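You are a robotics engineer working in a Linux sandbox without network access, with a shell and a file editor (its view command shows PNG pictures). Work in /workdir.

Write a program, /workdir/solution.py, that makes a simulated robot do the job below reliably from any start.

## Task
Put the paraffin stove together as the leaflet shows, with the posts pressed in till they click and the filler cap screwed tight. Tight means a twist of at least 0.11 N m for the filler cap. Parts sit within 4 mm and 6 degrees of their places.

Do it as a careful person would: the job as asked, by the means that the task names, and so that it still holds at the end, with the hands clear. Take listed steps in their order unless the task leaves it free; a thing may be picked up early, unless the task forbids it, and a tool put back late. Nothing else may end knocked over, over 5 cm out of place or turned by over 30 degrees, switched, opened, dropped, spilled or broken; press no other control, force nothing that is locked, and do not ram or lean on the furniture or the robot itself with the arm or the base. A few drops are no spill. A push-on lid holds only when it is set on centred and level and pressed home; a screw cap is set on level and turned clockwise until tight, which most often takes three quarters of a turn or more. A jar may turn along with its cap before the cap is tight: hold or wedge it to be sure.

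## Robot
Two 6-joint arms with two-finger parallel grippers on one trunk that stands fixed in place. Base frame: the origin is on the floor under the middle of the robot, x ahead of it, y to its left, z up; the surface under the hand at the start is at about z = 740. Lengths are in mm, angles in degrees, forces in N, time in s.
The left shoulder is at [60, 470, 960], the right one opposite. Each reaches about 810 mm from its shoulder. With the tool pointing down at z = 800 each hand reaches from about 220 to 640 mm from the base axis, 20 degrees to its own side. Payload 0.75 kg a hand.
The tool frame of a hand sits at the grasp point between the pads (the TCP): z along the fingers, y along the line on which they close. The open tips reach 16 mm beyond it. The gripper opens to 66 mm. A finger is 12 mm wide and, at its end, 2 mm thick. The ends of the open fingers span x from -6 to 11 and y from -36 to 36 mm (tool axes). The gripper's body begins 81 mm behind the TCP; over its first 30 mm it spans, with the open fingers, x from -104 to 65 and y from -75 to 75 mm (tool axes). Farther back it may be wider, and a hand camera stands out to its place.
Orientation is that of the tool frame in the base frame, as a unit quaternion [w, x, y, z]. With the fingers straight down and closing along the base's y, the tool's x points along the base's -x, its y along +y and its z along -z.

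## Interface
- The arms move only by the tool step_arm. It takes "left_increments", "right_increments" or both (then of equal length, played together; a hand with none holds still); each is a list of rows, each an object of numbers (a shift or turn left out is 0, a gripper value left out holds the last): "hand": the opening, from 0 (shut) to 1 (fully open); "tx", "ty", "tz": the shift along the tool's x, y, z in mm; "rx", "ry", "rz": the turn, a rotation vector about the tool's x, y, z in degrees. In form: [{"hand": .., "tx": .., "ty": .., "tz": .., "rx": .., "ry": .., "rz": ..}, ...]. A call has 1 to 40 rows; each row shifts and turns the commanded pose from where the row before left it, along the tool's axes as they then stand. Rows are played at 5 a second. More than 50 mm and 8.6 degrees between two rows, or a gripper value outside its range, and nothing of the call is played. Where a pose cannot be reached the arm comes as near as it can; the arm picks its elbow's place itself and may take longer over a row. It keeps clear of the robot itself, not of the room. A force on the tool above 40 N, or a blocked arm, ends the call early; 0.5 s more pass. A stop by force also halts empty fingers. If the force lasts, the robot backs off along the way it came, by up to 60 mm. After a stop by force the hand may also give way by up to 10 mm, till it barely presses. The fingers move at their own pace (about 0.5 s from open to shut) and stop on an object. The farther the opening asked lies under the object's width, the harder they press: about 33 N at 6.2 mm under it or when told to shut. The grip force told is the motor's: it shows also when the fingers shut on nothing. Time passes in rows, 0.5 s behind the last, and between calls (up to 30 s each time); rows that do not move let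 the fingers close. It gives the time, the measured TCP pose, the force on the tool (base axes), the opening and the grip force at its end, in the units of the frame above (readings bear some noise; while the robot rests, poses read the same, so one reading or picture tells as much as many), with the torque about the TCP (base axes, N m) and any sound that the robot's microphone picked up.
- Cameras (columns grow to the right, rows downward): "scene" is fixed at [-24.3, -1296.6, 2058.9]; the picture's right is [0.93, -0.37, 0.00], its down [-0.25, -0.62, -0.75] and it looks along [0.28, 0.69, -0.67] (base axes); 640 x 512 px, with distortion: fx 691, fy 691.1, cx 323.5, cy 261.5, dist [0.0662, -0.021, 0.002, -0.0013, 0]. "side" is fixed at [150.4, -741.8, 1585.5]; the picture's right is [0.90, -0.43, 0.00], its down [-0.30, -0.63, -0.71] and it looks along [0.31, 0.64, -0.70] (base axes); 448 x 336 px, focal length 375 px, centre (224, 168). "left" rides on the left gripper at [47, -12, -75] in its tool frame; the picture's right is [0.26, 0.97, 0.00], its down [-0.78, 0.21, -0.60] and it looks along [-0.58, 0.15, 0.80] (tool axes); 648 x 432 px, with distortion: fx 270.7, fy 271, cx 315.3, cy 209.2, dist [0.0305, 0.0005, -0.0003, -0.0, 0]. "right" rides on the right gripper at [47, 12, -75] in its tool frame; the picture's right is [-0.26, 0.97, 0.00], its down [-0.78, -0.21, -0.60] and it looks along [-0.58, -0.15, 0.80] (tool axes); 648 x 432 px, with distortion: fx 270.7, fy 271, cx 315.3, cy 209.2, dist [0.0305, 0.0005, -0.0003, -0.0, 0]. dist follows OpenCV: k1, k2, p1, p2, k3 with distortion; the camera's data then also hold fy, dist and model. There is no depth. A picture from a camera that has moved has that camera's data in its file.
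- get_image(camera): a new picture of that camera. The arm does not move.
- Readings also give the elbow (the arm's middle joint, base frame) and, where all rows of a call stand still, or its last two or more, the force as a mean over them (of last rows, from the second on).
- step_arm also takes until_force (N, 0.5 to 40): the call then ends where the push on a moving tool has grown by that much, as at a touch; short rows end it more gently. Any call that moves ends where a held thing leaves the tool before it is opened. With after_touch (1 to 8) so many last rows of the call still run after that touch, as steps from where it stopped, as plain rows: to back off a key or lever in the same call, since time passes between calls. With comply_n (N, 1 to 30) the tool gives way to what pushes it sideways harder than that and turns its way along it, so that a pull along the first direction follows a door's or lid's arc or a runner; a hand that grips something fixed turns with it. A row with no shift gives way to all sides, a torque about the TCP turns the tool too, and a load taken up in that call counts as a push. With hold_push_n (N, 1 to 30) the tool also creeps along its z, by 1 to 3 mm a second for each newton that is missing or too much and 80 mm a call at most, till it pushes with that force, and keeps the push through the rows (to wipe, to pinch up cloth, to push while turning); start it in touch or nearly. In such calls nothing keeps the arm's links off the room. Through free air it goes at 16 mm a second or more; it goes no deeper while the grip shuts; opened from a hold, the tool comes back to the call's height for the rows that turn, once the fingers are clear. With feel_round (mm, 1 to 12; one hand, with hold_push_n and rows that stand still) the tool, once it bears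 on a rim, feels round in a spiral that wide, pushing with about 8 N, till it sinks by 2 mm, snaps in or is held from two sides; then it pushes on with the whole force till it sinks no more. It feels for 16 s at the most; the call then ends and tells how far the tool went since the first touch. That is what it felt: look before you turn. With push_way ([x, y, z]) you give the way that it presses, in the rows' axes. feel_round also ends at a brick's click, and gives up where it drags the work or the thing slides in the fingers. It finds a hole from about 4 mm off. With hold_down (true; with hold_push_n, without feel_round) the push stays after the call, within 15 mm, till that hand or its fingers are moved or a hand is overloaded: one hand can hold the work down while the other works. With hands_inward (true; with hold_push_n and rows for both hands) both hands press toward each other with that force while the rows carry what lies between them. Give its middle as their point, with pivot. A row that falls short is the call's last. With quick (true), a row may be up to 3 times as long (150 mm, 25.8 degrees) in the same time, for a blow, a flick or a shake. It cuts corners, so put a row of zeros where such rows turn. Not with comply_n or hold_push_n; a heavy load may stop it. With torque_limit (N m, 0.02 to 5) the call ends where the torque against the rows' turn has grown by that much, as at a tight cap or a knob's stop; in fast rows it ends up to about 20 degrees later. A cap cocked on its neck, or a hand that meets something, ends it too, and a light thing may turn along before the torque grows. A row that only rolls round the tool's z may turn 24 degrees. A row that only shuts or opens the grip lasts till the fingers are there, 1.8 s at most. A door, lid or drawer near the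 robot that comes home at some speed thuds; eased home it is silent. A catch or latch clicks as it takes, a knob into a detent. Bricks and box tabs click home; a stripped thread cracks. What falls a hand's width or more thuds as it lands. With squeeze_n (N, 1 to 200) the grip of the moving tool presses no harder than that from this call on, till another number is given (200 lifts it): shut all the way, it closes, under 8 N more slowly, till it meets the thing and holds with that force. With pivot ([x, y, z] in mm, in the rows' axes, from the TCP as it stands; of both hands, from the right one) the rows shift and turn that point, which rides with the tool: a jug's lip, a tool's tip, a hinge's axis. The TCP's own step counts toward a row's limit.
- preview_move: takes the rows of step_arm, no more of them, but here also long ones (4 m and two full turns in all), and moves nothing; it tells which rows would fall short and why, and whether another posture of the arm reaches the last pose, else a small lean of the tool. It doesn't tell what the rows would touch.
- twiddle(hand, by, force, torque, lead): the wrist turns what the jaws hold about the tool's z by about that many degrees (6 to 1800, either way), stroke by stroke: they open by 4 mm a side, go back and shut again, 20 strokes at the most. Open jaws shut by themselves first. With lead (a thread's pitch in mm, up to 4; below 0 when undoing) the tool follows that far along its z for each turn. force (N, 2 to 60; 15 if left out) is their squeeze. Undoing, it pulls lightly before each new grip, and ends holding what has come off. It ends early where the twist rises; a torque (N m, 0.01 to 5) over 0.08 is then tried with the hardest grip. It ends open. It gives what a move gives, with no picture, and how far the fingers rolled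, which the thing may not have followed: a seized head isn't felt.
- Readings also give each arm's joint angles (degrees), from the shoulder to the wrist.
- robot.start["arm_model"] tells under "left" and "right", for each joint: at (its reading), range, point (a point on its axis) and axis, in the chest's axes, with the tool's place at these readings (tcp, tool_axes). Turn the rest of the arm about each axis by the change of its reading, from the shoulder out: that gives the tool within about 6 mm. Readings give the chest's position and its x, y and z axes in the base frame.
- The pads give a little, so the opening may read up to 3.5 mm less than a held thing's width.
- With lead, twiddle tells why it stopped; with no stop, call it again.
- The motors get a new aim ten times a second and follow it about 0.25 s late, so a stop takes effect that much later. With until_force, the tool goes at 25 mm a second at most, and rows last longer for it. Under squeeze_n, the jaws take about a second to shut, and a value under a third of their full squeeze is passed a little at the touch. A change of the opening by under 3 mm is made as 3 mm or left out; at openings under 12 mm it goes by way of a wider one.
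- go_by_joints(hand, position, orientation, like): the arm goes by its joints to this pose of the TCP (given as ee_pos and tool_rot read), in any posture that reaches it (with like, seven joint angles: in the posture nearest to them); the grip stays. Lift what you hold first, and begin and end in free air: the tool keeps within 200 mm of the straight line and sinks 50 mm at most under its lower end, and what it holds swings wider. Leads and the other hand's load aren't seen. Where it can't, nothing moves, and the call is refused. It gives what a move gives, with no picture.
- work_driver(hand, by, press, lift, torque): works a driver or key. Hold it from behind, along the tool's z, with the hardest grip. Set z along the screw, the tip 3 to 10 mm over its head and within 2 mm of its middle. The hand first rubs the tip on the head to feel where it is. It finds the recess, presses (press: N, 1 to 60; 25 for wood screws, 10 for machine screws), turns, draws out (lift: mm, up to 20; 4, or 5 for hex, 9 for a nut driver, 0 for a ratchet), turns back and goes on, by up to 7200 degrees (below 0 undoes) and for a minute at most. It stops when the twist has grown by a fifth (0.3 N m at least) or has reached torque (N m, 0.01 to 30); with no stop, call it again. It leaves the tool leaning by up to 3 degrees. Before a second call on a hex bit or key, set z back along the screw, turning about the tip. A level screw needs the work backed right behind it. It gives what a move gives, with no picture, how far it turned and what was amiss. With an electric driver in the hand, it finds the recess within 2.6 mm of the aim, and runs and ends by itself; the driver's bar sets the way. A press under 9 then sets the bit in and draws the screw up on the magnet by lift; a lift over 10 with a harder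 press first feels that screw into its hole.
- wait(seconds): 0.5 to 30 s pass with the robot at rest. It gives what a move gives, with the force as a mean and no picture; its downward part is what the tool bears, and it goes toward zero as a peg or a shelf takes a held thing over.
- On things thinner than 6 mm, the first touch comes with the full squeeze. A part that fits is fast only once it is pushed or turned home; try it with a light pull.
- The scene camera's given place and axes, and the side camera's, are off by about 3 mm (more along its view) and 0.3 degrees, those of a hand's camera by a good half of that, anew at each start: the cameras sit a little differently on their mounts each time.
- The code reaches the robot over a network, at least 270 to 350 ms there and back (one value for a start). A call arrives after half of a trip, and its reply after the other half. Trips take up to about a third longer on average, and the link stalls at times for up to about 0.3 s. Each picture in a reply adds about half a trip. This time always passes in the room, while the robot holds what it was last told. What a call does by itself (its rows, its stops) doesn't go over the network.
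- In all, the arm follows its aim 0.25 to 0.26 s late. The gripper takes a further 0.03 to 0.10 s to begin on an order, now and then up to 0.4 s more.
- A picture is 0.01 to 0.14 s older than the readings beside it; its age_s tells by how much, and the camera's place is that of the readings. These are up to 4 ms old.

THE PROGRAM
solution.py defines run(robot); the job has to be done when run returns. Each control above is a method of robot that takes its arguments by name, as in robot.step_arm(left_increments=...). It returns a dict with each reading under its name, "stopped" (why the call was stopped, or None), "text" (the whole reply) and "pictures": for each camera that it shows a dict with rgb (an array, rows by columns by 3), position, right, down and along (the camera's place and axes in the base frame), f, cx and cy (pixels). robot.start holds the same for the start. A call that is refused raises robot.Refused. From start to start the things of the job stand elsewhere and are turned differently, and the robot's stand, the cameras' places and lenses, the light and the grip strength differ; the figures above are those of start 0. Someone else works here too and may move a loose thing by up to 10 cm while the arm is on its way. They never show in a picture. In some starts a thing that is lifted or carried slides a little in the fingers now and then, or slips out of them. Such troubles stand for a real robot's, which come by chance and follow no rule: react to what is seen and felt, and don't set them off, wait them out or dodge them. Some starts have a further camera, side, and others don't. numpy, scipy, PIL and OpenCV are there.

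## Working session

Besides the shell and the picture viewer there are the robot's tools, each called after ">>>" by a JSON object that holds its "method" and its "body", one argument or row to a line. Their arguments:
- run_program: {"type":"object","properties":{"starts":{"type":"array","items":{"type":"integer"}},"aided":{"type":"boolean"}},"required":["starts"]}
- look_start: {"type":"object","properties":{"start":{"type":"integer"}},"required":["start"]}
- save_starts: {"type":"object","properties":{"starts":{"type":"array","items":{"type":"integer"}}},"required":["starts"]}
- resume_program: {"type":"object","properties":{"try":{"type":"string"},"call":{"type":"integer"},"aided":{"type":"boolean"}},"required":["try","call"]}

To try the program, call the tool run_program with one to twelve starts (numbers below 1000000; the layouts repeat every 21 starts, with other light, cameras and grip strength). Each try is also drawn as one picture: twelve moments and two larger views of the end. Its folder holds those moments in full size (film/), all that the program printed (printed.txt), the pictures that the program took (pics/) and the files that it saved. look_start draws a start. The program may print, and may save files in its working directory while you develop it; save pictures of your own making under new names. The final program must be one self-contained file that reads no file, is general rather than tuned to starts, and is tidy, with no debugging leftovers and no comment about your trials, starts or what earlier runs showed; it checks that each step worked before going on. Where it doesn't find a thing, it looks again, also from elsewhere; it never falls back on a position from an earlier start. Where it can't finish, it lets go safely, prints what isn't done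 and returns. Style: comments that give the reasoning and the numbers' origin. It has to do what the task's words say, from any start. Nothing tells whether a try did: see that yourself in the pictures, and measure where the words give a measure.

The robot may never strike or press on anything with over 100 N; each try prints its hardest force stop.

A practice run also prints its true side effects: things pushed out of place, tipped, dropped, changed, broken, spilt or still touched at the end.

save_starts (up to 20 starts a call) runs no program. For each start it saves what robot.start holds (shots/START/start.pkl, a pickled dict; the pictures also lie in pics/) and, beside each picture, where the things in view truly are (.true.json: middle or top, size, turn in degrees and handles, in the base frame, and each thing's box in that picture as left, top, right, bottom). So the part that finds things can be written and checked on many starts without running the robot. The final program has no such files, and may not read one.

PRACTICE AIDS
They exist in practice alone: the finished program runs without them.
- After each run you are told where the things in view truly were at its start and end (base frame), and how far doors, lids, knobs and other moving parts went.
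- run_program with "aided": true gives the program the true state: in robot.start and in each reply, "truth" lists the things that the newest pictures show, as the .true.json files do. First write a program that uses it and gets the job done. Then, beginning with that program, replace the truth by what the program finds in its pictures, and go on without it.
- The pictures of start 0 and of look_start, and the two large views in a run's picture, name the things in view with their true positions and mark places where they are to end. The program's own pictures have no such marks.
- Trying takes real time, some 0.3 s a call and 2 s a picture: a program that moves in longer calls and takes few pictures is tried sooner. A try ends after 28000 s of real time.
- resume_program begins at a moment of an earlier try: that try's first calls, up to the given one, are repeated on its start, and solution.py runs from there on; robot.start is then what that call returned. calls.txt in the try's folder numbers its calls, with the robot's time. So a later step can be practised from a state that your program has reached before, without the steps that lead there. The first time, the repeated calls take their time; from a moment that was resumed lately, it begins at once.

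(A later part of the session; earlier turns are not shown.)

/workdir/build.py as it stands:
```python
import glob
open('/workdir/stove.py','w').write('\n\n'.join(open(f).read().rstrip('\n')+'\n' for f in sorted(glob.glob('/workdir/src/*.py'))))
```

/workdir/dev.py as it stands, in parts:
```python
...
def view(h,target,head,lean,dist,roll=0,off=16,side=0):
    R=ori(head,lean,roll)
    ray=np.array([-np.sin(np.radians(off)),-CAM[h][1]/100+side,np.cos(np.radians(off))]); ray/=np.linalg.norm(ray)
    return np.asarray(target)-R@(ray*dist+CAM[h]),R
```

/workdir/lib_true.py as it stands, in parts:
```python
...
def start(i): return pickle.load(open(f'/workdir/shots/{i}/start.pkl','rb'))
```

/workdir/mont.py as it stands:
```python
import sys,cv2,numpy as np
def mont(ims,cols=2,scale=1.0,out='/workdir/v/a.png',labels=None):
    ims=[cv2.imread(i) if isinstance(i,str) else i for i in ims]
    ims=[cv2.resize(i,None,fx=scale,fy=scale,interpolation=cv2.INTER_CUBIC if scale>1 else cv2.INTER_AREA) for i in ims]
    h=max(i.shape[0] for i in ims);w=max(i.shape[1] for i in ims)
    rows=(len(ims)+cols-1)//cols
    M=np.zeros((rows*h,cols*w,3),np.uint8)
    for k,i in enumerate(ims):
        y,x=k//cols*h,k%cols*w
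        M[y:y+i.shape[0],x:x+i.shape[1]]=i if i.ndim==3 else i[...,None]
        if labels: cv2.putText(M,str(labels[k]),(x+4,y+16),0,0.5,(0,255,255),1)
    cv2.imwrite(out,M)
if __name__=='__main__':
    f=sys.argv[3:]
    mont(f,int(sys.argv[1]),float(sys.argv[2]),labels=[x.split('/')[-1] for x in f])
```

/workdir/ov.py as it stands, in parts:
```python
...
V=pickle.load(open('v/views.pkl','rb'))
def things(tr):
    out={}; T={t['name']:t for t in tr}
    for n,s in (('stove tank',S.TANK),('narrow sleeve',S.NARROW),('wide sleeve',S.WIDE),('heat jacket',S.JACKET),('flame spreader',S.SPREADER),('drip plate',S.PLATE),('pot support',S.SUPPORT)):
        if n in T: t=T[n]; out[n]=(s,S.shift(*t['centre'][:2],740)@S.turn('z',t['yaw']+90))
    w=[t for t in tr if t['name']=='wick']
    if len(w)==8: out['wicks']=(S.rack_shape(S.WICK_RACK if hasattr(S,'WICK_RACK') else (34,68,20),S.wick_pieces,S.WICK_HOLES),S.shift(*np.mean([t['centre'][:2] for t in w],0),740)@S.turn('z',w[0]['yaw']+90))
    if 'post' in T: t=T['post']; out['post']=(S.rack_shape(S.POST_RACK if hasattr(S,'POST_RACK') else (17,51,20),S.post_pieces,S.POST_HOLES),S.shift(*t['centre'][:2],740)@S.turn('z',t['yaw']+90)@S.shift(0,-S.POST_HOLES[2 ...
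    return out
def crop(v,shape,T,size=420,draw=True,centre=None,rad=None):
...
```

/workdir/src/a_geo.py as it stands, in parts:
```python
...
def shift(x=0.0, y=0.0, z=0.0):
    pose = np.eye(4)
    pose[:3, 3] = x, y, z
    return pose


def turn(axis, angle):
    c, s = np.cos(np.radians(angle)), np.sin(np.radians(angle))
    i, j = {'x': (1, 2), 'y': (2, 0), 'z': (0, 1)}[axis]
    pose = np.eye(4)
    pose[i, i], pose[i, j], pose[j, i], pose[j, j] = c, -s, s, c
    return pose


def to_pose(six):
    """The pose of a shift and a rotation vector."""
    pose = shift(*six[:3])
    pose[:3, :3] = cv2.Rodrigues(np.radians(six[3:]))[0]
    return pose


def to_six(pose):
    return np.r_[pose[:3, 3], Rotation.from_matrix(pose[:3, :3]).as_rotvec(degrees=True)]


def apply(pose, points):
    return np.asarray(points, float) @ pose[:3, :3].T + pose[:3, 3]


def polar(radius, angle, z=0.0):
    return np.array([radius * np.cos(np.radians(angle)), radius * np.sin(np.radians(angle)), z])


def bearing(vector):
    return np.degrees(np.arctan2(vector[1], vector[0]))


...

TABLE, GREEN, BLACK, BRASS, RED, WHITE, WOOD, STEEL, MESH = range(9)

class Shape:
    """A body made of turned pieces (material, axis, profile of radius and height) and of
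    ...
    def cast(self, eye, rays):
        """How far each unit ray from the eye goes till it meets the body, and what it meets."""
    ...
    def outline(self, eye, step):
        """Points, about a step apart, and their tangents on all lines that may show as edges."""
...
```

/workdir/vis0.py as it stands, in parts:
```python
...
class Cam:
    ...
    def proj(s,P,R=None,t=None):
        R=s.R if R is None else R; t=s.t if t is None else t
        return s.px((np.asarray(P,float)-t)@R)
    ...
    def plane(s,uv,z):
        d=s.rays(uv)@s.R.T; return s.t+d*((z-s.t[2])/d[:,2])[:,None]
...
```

View /workdir/v/a.png

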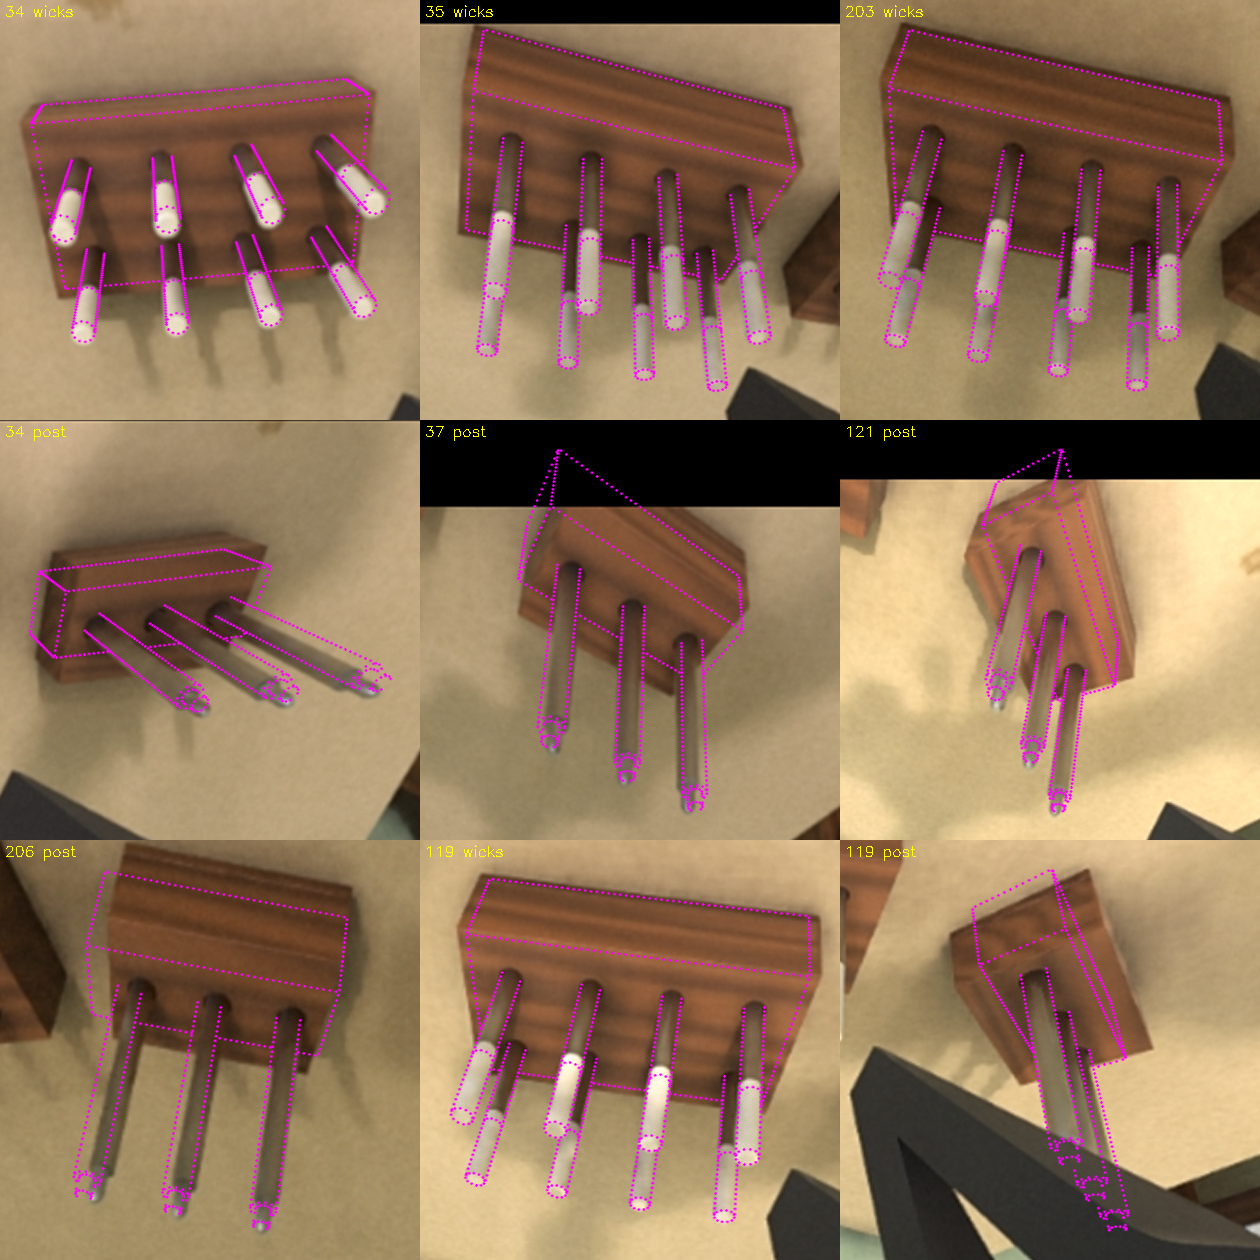

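```bash
cd /workdir && cat > t20.py <<'E'
from ov import *
ims=[];lab=[]
for i,n in ((71,'heat jacket'),(74,'wide sleeve'),(77,'narrow sleeve'),(81,'flame spreader'),(83,'pot support'),(32,'drip plate')):
    ims.append(crop(V[i],*things(V[i].truth)[n])); lab.append(f'{i} {n}')
# views with the neck near
c=[]
for i,v in enumerate(V):
    s,T=things(v.truth)['stove tank'] if 'stove tank' in things(v.truth) else (None,None)
    if s is None: continue
    u=v.proj(S.apply(T,S.NECK)); e=S.apply(S.inv(T),v.t)-S.NECK
    if 30<u[0]<620 and 25<u[1]<125: c.append((np.degrees(np.arctan2(e[2],np.hypot(*e[:2]))),i,np.linalg.norm(e)))
c.sort(); print(c[:8])
for _,i,_ in c[:3]: ims.append(crop(V[i],*things(V[i].truth)['stove tank'],centre=S.NECK+[20,0,0],rad=55)); lab.append(i)
mont(ims,3,labels=lab)
# the cap
for i,v in enumerate(V):
    im=v.rgb.astype(int); m=((im[...,0]>2.6*im[...,1])&(im[...,0]>120)); m[260:]=0
    if m.sum()>150: y,x=np.nonzero(m); print(i,v.tag,m.sum(),v.plane([[np.median(x),np.median(y)]],750)[0],np.median(x),np.median(y))
E
python3 t20.py
```

```text
[(np.float64(21.70700738474277), 246, np.float64(360.32688527143165)), (np.float64(26.114054505886035), 138, np.float64(224.43794453844438)), (np.float64(26.271304351209704), 60, np.float64(290.4608715737426)), (np.float64(26.531167582543222), 46, np.float64(276.7078164191383)), (np.float64(28.578359359766598), 106, np.float64(250.69289837691022)), (np.float64(30.65166379058607), 180, np.float64(205.74372623126064)), (np.float64(32.18652108646728), 142, np.float64(208.8928011405571)), (np.float64(32.22940030091391), 140, np.float64(208.08271777282454))]
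7 tank 1086 [271.52  27.2  750.  ] 82.0 25.0
8 tank 1121 [274.6   25.51 750.  ] 44.0 12.0
9 tank 504 [277.53  22.94 750.  ] 46.0 6.0
10 tank 1138 [274.5   25.92 750.  ] 43.0 12.0
30 tank 823 [271.24  28.32 750.  ] 109.0 33.0
60 tank 1323 [267.46  36.96 750.  ] 591.0 51.0
68 tank 750 [266.93  37.36 750.  ] 538.0 98.0
76 narrow sleeve 1180 [273.37  35.88 750.  ] 553.5 90.5
79 flame spreader 734 [275.78  32.5  750.  ] 391.0 171.0
80 flame spreader 405 [276.64  36.68 750.  ] 355.0 183.0
81 flame spreader 402 [281.27  37.46 750.  ] 379.0 123.0
85 finger 975 [354.45  97.73 750.  ] 69.0 84.0
86 finger 957 [354.14  98.61 750.  ] 71.0 84.0
87 finger 954 [353.53  98.56 750.  ] 70.0 82.0
88 finger 981 [353.48  98.27 750.  ] 69.0 82.0
89 finger 964 [353.58  98.6  750.  ] 70.0 82.0
97 tank 1392 [355.09 100.07 750.  ] 528.0 62.0
101 tank 1679 [355.57  99.09 750.  ] 557.0 101.0
116 drip plate 1672 [355.62 102.35 750.  ] 17.0 45.0
118 drip plate 722 [352.76  99.83 750.  ] 101.0 94.0
129 tank 628 [352.06 103.62 750.  ] 438.0 62.0
131 tank 582 [351.39 106.21 750.  ] 485.0 66.0
132 tank 628 [350.36 104.95 750.  ] 485.0 63.0
133 tank 558 [351.16 106.18 750.  ] 487.5 85.0
138 tank 632 [350.48 108.51 750.  ] 461.0 56.0
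140 tank 2096 [353.31 106.16 750.  ] 606.0 43.0
141 tank 1895 [355.45 107.71 750.  ] 602.0 18.0
142 tank 2582 [351.06 105.42 750.  ] 618.0 39.0
143 tank 731 [353.62 102.18 750.  ] 463.0 76.0
146 tank 404 [353.09 105.64 750.  ] 424.0 59.0
148 tank 926 [352.85 104.05 750.  ] 492.0 63.0
149 tank 233 [365.03 112.83 750.  ] 600.0 3.0
150 tank 403 [364.45 110.96 750.  ] 594.0 4.0
151 tank 1682 [359.25 106.93 750.  ] 619.0 18.0
153 tank 831 [353.67 102.83 750.  ] 487.0 77.0
160 narrow sleeve 495 [355.85 101.63 750.  ] 394.0 217.0
161 narrow sleeve 269 [356.91 107.76 750.  ] 336.0 203.0
165 flame spreader 479 [357.19 110.97 750.  ] 537.0 110.0
174 tank 361 [281.83  27.31 750.  ] 104.0 98.0
175 tank 486 [286.54  25.83 750.  ] 150.0 74.0
185 tank 324 [296.42  30.83 750.  ] 30.0 70.0
198 tank 669 [292.26  19.99 750.  ] 68.0 8.0
222 tank 946 [286.19  30.94 750.  ] 530.0 35.0
244 narrow sleeve 1158 [287.36  35.39 750.  ] 567.0 67.0
245 narrow sleeve 260 [283.02  39.25 750.  ] 523.0 116.0
247 flame spreader 434 [294.37  34.71 750.  ] 422.0 205.0
248 flame spreader 213 [291.8   41.99 750.  ] 380.0 195.0
```

View /workdir/v/a.png

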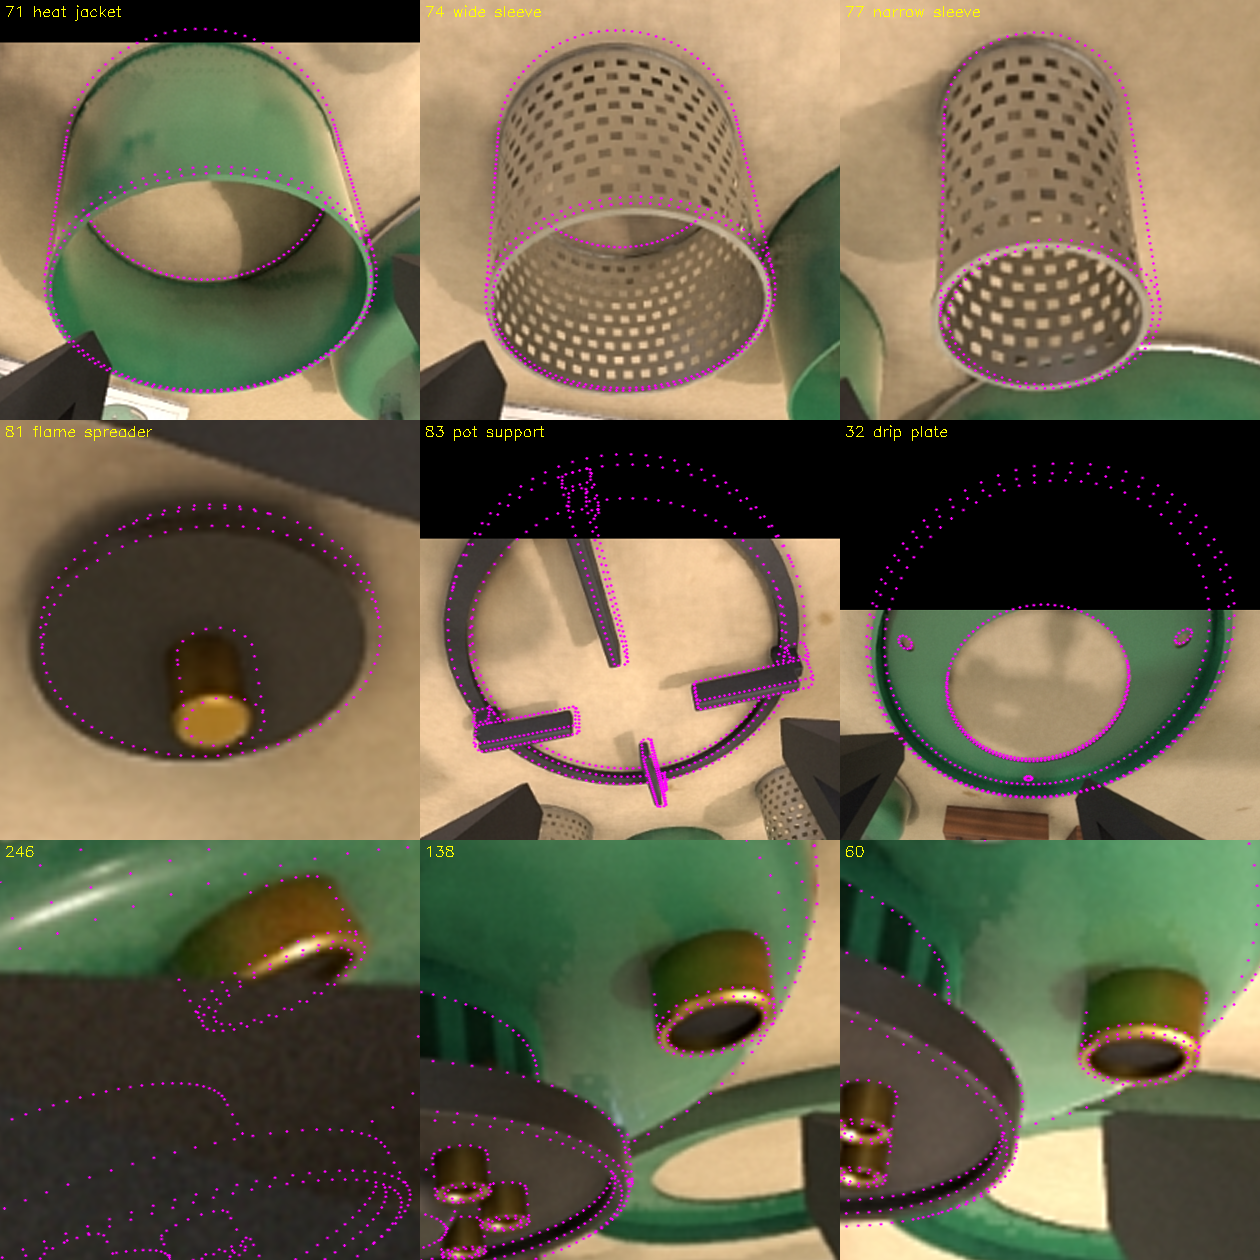

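```bash
cd /workdir && python3 - <<'E'
s=open('src/a_geo.py').read()
s=s.replace("TABLE, GREEN, BLACK, BRASS, RED, WHITE, WOOD, STEEL, MESH = range(9)","TABLE, GREEN, BLACK, BRASS, RED, WHITE, WOOD, SHINY, RIM, MESH = range(10)")
open('src/a_geo.py','w').write(s)
E
cat > src/b_parts.py <<'E'
# The parts, measured in hand-camera pictures. Each has its origin under its middle; the tank's x
# points away from the filler neck, at the far socket.
AXIS = (0, 0)
TUBES = [polar(38, 22.5 + 45 * k, 101) for k in range(8)]
SOCKETS = [polar(98, 120 * k, 73) for k in range(3)]
NECK = polar(95.3, 180, 70)
DECK = 92.0


def sleeve_shape(wall, rim, outer):
    return Shape([(wall, AXIS, [(outer - 2, 80), (outer - 2, 0), (outer, 0), (outer, 80)]),
                  (rim, AXIS, [(outer, 80), (outer - 2, 80)])])


def mouth_pieces(top, rim, outer, inner, foot):
    return [(SHINY, top, [(outer, foot), (outer, top[2])]), (rim, top, [(outer, top[2]), (inner, top[2])]),
            (BLACK, top, [(inner, top[2]), (0, top[2] - 1)])]


def wick_pieces(axis=AXIS, foot=0.0):
    return [(SHINY, axis, [(0, foot), (4, foot), (4, foot + 80)]),
            (WHITE, axis, [(4, foot + 80), (4, foot + 114), (0, foot + 114)])]


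def post_pieces(axis=AXIS, foot=0.0):
    return [(SHINY, axis, [(0, foot), (5, foot), (5, foot + 125), (3, foot + 125), (3, foot + 134), (0, foot + 137)])]


TANK = Shape(
    [(GREEN, AXIS, [(120, 0), (120, 44), (117, 50.5), (113, 55), (50, 56), (50, 88.5)]),
     (BLACK, AXIS, [(50, 88.5), (70.6, 88.5), (70.6, 98.5), (68.7, 99.4), (67.3, 96), (67.3, DECK), (27, DECK),
                    (22.2, 101.4), (0, 101.4)])]
    + mouth_pieces(NECK, BRASS, 13.5, 10.5, 55)
    + [piece for tube in TUBES for piece in mouth_pieces(tube, BRASS, 6.55, 4.4, DECK)]
    + [piece for socket in SOCKETS for piece in mouth_pieces(socket, RIM, 9, 5.3, 55)])
CAP = Shape([(RED, AXIS, [(0, 0), (16, 0), (16, 14), (0, 14)])])
WICK = Shape(wick_pieces())
POST = Shape(post_pieces())
NARROW, WIDE, JACKET = sleeve_shape(MESH, RIM, 29), sleeve_shape(MESH, RIM, 48), sleeve_shape(GREEN, GREEN, 66)
SPREADER = Shape([(BLACK, AXIS, [(0, 0), (25, 0), (25, 6), (30.5, 6), (30.5, 9.5), (7, 9.5)]),
                  (SHINY, AXIS, [(7, 9.5), (7, 24)]), (BRASS, AXIS, [(7, 24), (0, 24)])])
PLATE = Shape([(GREEN, AXIS, [(68, 3), (68, 0), (111, 0), (117, 17), (115, 17), (110, 3), (68, 3)])]
              + [(SHINY, polar(98, 120 * k), [(4, 3.1), (0, 3.1)]) for k in range(3)])
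SUPPORT = Shape([(BLACK, AXIS, [(83, 0), (92, 0), (92, 8), (83, 8), (83, 0)])],
                [(BLACK, turn('z', 45 + 90 * k) @ shift(r, 0, z), half) for k in range(4)
                 for r, z, half in ((62, 25, (29, 3, 7)), (87.5, 13, (4.5, 5, 5)))])
WICK_RACK, POST_RACK = (36, 71, 20), (25, 48, 20)
WICK_HOLES = [np.array([x, y, 6.0]) for x in (-18, 18) for y in (-51, -17, 17, 51)]
POST_HOLES = [np.array([0, y, 6.0]) for y in (-32, 0, 32)]


def rack_shape(half, pieces, holes):
    return Shape([piece for hole in holes for piece in pieces(hole, hole[2])], [(WOOD, shift(z=half[2]), half)])
E
cat > src/c_belief.py <<'E'
# ---------------------------------------------------------------- what is known, and how well

class Belief:
    """One Gaussian over the errors of both arms and the poses of all things."""

    def __init__(self):
        self.x, self.cov = np.zeros(0), np.zeros((0, 0))

    def add(self, sigmas):
        index = len(self.x) + np.arange(len(sigmas))
        self.x, self.cov = np.r_[self.x, np.zeros(len(sigmas))], np.pad(self.cov, (0, len(sigmas)))
        self.fade(index, sigmas)
        return index

    def fade(self, index, sigmas, keep=0.0):
        """Forget these entries, wholly or all but a share, in favour of zero with that spread."""
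        self.x[index] *= keep
        self.cov[index] *= keep
        self.cov[:, index] *= keep
        self.loosen(index, np.multiply(sigmas, np.sqrt(1 - keep ** 2)))

    def loosen(self, index, sigmas):
        self.cov[index, index] += np.square(sigmas)

    def linearise(self, pose_of, index):
        """A pose that depends on these entries, its derivatives, and its covariance."""
        pose = pose_of(self.x)
        back, slopes = inv(pose), np.zeros((6, len(self.x)))
        for i in index:
            x = self.x.copy()
            x[i] += 1e-3
            step = back @ pose_of(x)
            slopes[:, i] = np.r_[step[:3, 3], np.degrees([step[2, 1], step[0, 2], step[1, 0]])] * 1e3
        return pose, slopes, slopes @ self.cov @ slopes.T

    def learn(self, slopes, prior, change, information):
        """Take in that a linearised pose was found changed by so much."""
        gain = self.cov @ slopes.T @ inv(prior)
        self.x += gain @ change
        self.cov -= gain @ (prior - inv(inv(prior) + information)) @ gain.T
        self.cov = (self.cov + self.cov.T) / 2


class Thing:
    """A body at parent * frame * (small unknown pose) * local; the parent is a thing or an arm."""

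    def __init__(self, belief, name, shape=None, period=0):
        self.belief, self.name, self.shape, self.period = belief, name, shape, period
        self.index = belief.add(np.zeros(6))
        self.parent = self.frame = self.local = None

    def put(self, parent, frame, sigmas, local=np.eye(4)):
        self.parent, self.frame, self.local = parent, frame, local
        self.belief.fade(self.index, sigmas)

    def relative(self, x=None):
        return self.frame @ to_pose((self.belief.x if x is None else x)[self.index]) @ self.local

    def pose(self, x=None):
        return self.parent.pose(x) @ self.relative(x) if self.parent else self.relative(x)

    def depends(self):
        return set(self.index) | (self.parent.depends() if self.parent else set())
E
cat > src/d_arm.py <<'E'
# ---------------------------------------------------------------- the arms

# Upper arm, forearm and hand, from robot.start["arm_model"]. Joint vectors here are: azimuth, upper
# arm from the vertical, elbow, forearm roll, wrist pitch, wrist roll.
LINKS = np.array([305.85, 300.0, 199.7])
OPEN = 66.0
# The joint readings are off by some degrees, the links and the shoulder by some millimetres.
ARM_SIGMAS = np.r_[[2.0] * 3, [3.0] * 3, [2.0] * 3, [1.5] * 3]
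MOUNT_SIGMAS = np.r_[[1.5] * 3, [0.3] * 3]
# What these leave unexplained; it changes as the arm moves on.
SLACK_SIGMAS = np.r_[[0.7] * 3, [0.15] * 3]


def joint_frames(q, links=LINKS):
    """The frames at shoulder, elbow, wrist and tool, from the shoulder's place."""
    shoulder = turn('z', q[0]) @ turn('y', q[1])
    elbow = shoulder @ shift(z=links[0]) @ turn('y', q[2])
    wrist = elbow @ shift(z=links[1]) @ turn('z', q[3]) @ turn('y', q[4])
    return shoulder, elbow, wrist, wrist @ turn('z', q[5]) @ shift(z=links[2])


def joints_for(tool, links=LINKS):
    upper, fore, hand = links
    wrist = apply(tool, (0, 0, -hand))
    span = min(norm(wrist), upper + fore - 1e-3)
    slant = np.degrees(np.arctan2(norm(wrist[:2]), wrist[2]))
    first = slant - np.degrees(np.arccos((upper ** 2 + span ** 2 - fore ** 2) / (2 * upper * span)))
    second = slant + np.degrees(np.arccos((fore ** 2 + span ** 2 - upper ** 2) / (2 * fore * span)))
    rest = (turn('z', bearing(wrist)) @ turn('y', second)).T @ tool
    return np.r_[bearing(wrist), first, second - first, Rotation.from_matrix(rest[:3, :3]).as_euler('ZYZ', degrees=True)]


def camera_mount(side):
    """The hand camera's pose in the tool frame: it looks at a point 10 mm behind the TCP."""
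    place = np.array([47.3, -12.7 * side, -75.0])
    along = ((0, 0, -10) - place) / norm((0, 0, -10) - place)
    right = np.array([along[1], -along[0], 0]) / norm(along[:2])
    mount = shift(*place)
    mount[:3, :3] = np.c_[right, np.cross(along, right), along]
    return mount


class Arm:
    """Moves one hand to true poses, by making up for the reading's errors and the joints' friction."""

    def __init__(self, robot, belief, name):
        self.robot, self.belief, self.name = robot, belief, name
        self.side = 1 if name == 'left' else -1
        self.base = shift(*np.add(robot.start['chest position'], (60, 470 * self.side, 0)))
        self.mount = camera_mount(self.side)
        self.errors, self.mount_errors = belief.add(ARM_SIGMAS), belief.add(MOUNT_SIGMAS)
        self.slack = belief.add(SLACK_SIGMAS)
        self.reading_bias, self.pictures = np.zeros(6), 0
        self.drag = np.zeros((2, 6))
        self.q = None
        self.read(robot.start)
        self.command = self.q

    # -- where it is

    def read(self, reply):
        w, x, y, z = reply[self.name + '_tool_rot']
        self.reading = shift(*reply[self.name + '_ee_pos'])
        self.reading[:3, :3] = Rotation.from_quat([x, y, z, w]).as_matrix()
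        self.opening = reply[self.name + '_opening']
        self.force = np.array(reply[self.name + '_ft_force'])
        self.torque = np.array(reply[self.name + '_wrist_torque'])
        q = joints_for(inv(self.base) @ self.reading @ to_pose(self.reading_bias))
        if self.q is not None:
            # Some 60 degrees of joint motion make the slack a new one.
            self.belief.fade(self.slack, SLACK_SIGMAS, np.exp(-norm(q - self.q) / 60))
        self.q = q

    def read_camera(self, camera):
        """A picture's camera pose is the finer reading; the other one is trimmed to agree with it."""
        tool = camera @ inv(self.mount)
        self.pictures += 1
        self.reading_bias += (to_six(inv(self.reading) @ tool) - self.reading_bias) / min(self.pictures, 15)
        self.q = joints_for(inv(self.base) @ tool)

    def pose(self, x=None, q=None):
        x = self.belief.x if x is None else x
        errors = x[self.errors]
        tool = joint_frames((self.q if q is None else q) + errors[:6], LINKS + errors[6:9])[-1]
        return self.base @ shift(*errors[9:]) @ tool @ to_pose(x[self.slack])

    def depends(self):
        return set(self.errors) | set(self.slack)

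    def solve(self, pose):
        """The joint readings at which the tool truly has this pose."""
        errors = self.belief.x[self.errors]
        tool = inv(self.base @ shift(*errors[9:])) @ pose @ inv(to_pose(self.belief.x[self.slack]))
        return joints_for(tool, LINKS + errors[6:9]) - errors[:6]

    def can_reach(self, pose, bend=22):
        """The elbow has to stay bent and the wrist too, or friction cannot be made up for."""
        q = self.solve(pose)
        return q[1] < 76 and q[2] > bend and abs(q[3]) < 100 and 10 < q[4] < 120 and abs(q[5]) < 160

    def heading(self, place):
        return bearing(np.subtract(place[:2], self.base[:2, 3]))
E
cat > src/e_vision.py <<'E'
# ---------------------------------------------------------------- seeing

# Each material's looks, taken from pictures of it: mean and spread of log brightness, of log
# red/green and of log green/blue, all against the table in the same picture, and of its grain.
LOOKS = {
    TABLE: ((-0.1, 0, 0, 0), (0.25, 0.04, 0.05, 9)),
    GREEN: ((-0.6, -0.7, 0, 0), (0.4, 0.25, 0.1, 9)),
    BLACK: ((-1.0, -0.1, -0.25, 0), (0.35, 0.06, 0.1, 9)),
    BRASS: ((-0.3, 0.15, 0.5, 0), (0.35, 0.1, 0.3, 9)),
    RED: ((-0.6, 1.0, -0.2, 0), (0.35, 0.25, 0.15, 9)),
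    WHITE: ((0.1, -0.08, -0.12, 0), (0.2, 0.04, 0.06, 9)),
    WOOD: ((-0.6, 0.3, 0.05, 0), (0.3, 0.1, 0.08, 9)),
    SHINY: ((-0.6, 0, 0, 0), (0.4, 0.2, 0.2, 9)),
    RIM: ((-0.1, -0.08, -0.12, 0), (0.25, 0.05, 0.08, 9)),
    MESH: ((-0.4, 0, -0.05, 0.1), (0.3, 0.1, 0.1, 9)),
}
# A finger (x, distance from its pad, z in the tool frame) and the gripper's body with the camera.
FINGER = np.array([(-4, -0.5, 17), (9, -0.5, 17), (9, 3.5, 17), (-4, 3.5, 17),
                   (-30, -0.5, -55), (24, -0.5, -55), (24, 34, -55), (-30, 34, -55)])
BODY = np.array([(x, y, z) for x in (-104, 75) for y in (-75, 75) for z in (-55, -200)])


def sample(image, pixels):
    pixels = np.asarray(pixels, np.float32)
    return cv2.remap(image, pixels.reshape(len(pixels), -1, 2), None, cv2.INTER_LINEAR,
                     borderMode=cv2.BORDER_REPLICATE).reshape(pixels.shape[:-1] + image.shape[2:])


def camera_pose(picture):
    pose = shift(*picture['position'])
    pose[:3, :3] = Rotation.from_matrix(np.c_[picture['right'], picture['down'], picture['along']]).as_matrix()
    return pose


class View:
    """A hand camera's picture, with what is needed to compare shapes with it."""

    def __init__(self, picture, arm, other):
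        self.arm, self.q = arm, arm.q
        self.focal = np.array([picture['f'], picture.get('fy', picture['f'])])
        self.centre = np.array([picture['cx'], picture['cy']])
        self.distortion = np.array(picture.get('dist', np.zeros(5)), float)
        self.image = cv2.GaussianBlur(picture['rgb'].astype(np.float32), (0, 0), 0.5)
        self.free = np.zeros(self.image.shape[:2], np.float32)
        self.free[2:-2, 2:-2] = 1
        for hand in (arm, other):
            for side in (-1, 1):
                self.hide(hand.pose(), (FINGER + (0, hand.opening / 2, 0)) * (1, side, 1))
        self.hide(other.pose(), BODY)
        self.free = cv2.erode(self.free, np.ones((5, 5)))

        red, green, blue = cv2.split(np.log(self.image + 10))
        light = (red + green + blue) / 3
        grain = cv2.GaussianBlur(np.abs(light - cv2.medianBlur(light, 5)), (0, 0), 3)
        self.colour = np.dstack([light, red - green, green - blue, grain])
        # The tan table is the yardstick for exposure and colour cast.
        tan = (np.abs(red - green - 0.15) < 0.15) & (np.abs(green - blue - 0.27) < 0.17) & (light > 4.4) & (self.free > 0)
        table = np.median(self.colour[tan], axis=0) if tan.sum() > 500 else (5.1, 0.15, 0.27, 0)
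        self.colour -= np.float32(table)
        self.maps = {}

    def hide(self, pose, corners):
        """Blank out a convex body."""
        corners = apply(inv(self.pose()) @ pose, corners)
        points = (corners[:, None, None] + (corners[:, None] - corners[:, None, None])
                  * np.linspace(0, 1, 12)[:, None]).reshape(-1, 3)
        points = points[points[:, 2] > 0.35 * norm(points, axis=1)]
        if len(points):
            cv2.fillConvexPoly(self.free, cv2.convexHull(np.int32(self.project(points).round())), 0)

    def pose(self, x=None):
        x = self.arm.belief.x if x is None else x
        return self.arm.pose(x, self.q) @ self.arm.mount @ to_pose(x[self.arm.mount_errors])

    def project(self, points):
        flat = points[..., :2] / np.maximum(points[..., 2:], 1)
        x, y = flat[..., 0], flat[..., 1]
        k1, k2, p1, p2, k3 = self.distortion
        r = np.minimum(x * x + y * y, 3)
        grow = 1 + r * (k1 + r * (k2 + r * k3))
        return np.stack([x * grow + 2 * p1 * x * y + p2 * (r + 2 * x * x),
                         y * grow + 2 * p2 * x * y + p1 * (r + 2 * y * y)], -1) * self.focal + self.centre

    def likeness(self, material):
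        """For each pixel, from 0 to 1, how well it could show this material."""
        if material not in self.maps:
            mean, spread = np.float32(LOOKS[material])
            off = np.square((self.colour - mean) / spread).sum(2)
            self.maps[material] = 1 / (1 + np.square(off / 7))
        return self.maps[material]


class Edges:
    """The edge points that a shape shows at a pose in the camera's frame, among other things."""

    def __init__(self, view, shape, pose, others=(), step=3.0):
        eye = inv(pose)[:3, 3]
        points, tangents = shape.outline(eye, step * norm(eye - shape.middle) / view.focal[0])
        seen = apply(pose, points)
        pixels = view.project(seen)
        keep = (sample(view.free, pixels) > 0.99) & (seen[:, 2] > 20)
        points, seen, pixels, tangents = points[keep], seen[keep], pixels[keep], tangents[keep] @ pose[:3, :3].T
        distance = norm(seen, axis=1)
        across = np.cross(seen, tangents)
        across /= norm(across, axis=1)[:, None] + 1e-9
        # One ray a little to either side tells what the edge parts, and whether it is hidden.
        rays = np.vstack([seen / distance[:, None] + side * 0.6 / view.focal[0] * across for side in (-1, 1)])
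        depth, material = shape.cast(eye, rays @ pose[:3, :3])
        own = np.isfinite(depth)
        for other, other_pose in others:
            other_depth, other_material = other.cast(inv(other_pose)[:3, 3], rays @ other_pose[:3, :3])
            nearer = other_depth < depth
            depth[nearer], material[nearer], own[nearer] = other_depth[nearer], other_material[nearer], False
        behind = np.minimum(depth.reshape(2, -1) - distance, 99)
        material, own = material.reshape(2, -1), own.reshape(2, -1)
        # A ray that grazes a round side enters it well before the outline's own point.
        graze = np.where(behind.max(0) > 4, 2 + np.sqrt(shape.radius * distance / view.focal[0] * 1.5), 3)
        keep = ((behind.min(0) > -graze) & ((np.abs(behind) < graze) & own).any(0)
                & ((material[0] != material[1]) | (behind.max(0) > 6)))
        along = view.project(seen + 0.1 * tangents) - pixels
        normals = np.c_[-along[:, 1], along[:, 0]] / (norm(along, axis=1)[:, None] + 1e-9)
        normals *= np.sign(((view.project(seen + across) - pixels) * normals).sum(1))[:, None]
        # The nearer side comes first, and normals point away from it.
        flip = np.where(material[0] != material[1], np.where(np.abs(behind[0] - behind[1]) > 4, behind[1] < behind[0],
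                                                             material[1] < material[0]), behind[1] < behind[0])
        self.points, self.pixels = points[keep], pixels[keep]
        self.normals = np.where(flip[:, None], -normals, normals)[keep]
        self.material = np.where(flip, material[::-1], material)[:, keep]
        self.own = np.where(flip, own[::-1], own)[:, keep]
E
python3 build.py; cat > t21.py <<'E'
from ov import *
# colour statistics from labelled pixels
from collections import defaultdict
acc=defaultdict(list); tabs=[]
class FA:
    def __init__(s,v): s.v=v; s.q=None; s.belief=S.Belief(); s.mount_errors=s.belief.add(np.zeros(6)); s.mount=S.camera_mount(1 if v.h=='left' else -1); s.opening=v.op; C=np.eye(4); C[:3,:3]=v.R; C[:3,3]=v.t; s.T=C@S.inv(s.mount)
    def pose(s,x=None,q=None): return s.T
def mk(v):
    a=FA(v); o=FA(v); o.T=S.shift(0,0,9000)
    return S.View(dict(rgb=v.rgb,f=v.f[0],fy=v.f[1],cx=v.c[0],cy=v.c[1],dist=v.k),a,o)
if __name__=='__main__':
  ims=[]
  for i in (2,7,35,71,77,140):
    v=V[i]; w=mk(v); im=np.ascontiguousarray(v.rgb[...,::-1]).copy(); im[w.free==0]=im[w.free==0]//2+np.uint8([60,0,0])
    im=cv2.resize(im,None,fx=1,fy=1); th=things(v.truth); C=S.inv(w.pose())
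    import time; t=time.time()
    for n,(s,T) in th.items():
        if n not in('stove tank','wicks','heat jacket','narrow sleeve'): continue
        try: E=S.Edges(w,s,C@T,[(s2,C@T2) for m,(s2,T2) in th.items() if m!=n])
        except Exception as e: print(n,e); continue
        for u in E.pixels: im[int(u[1]+.5),int(u[0]+.5)]=(255,0,255)
        print(n,len(E.pixels),end=' ')
    print(time.time()-t)
    ims.append(im)
  mont(ims,2)
E
python3 t21.py
```

```text
stove tank 31 narrow sleeve 0 heat jacket 2 wicks 0 0.011382579803466797
stove tank 650 narrow sleeve 37 heat jacket 174 wicks 23 0.019201993942260742
stove tank 120 narrow sleeve 0 heat jacket 0 wicks 610 0.0171511173248291
stove tank 152 narrow sleeve 29 heat jacket 191 wicks 0 0.014202356338500977
stove tank 696 narrow sleeve 206 heat jacket 121 wicks 255 0.025348901748657227
stove tank 663 narrow sleeve 0 heat jacket 88 wicks 291 0.022015810012817383
```

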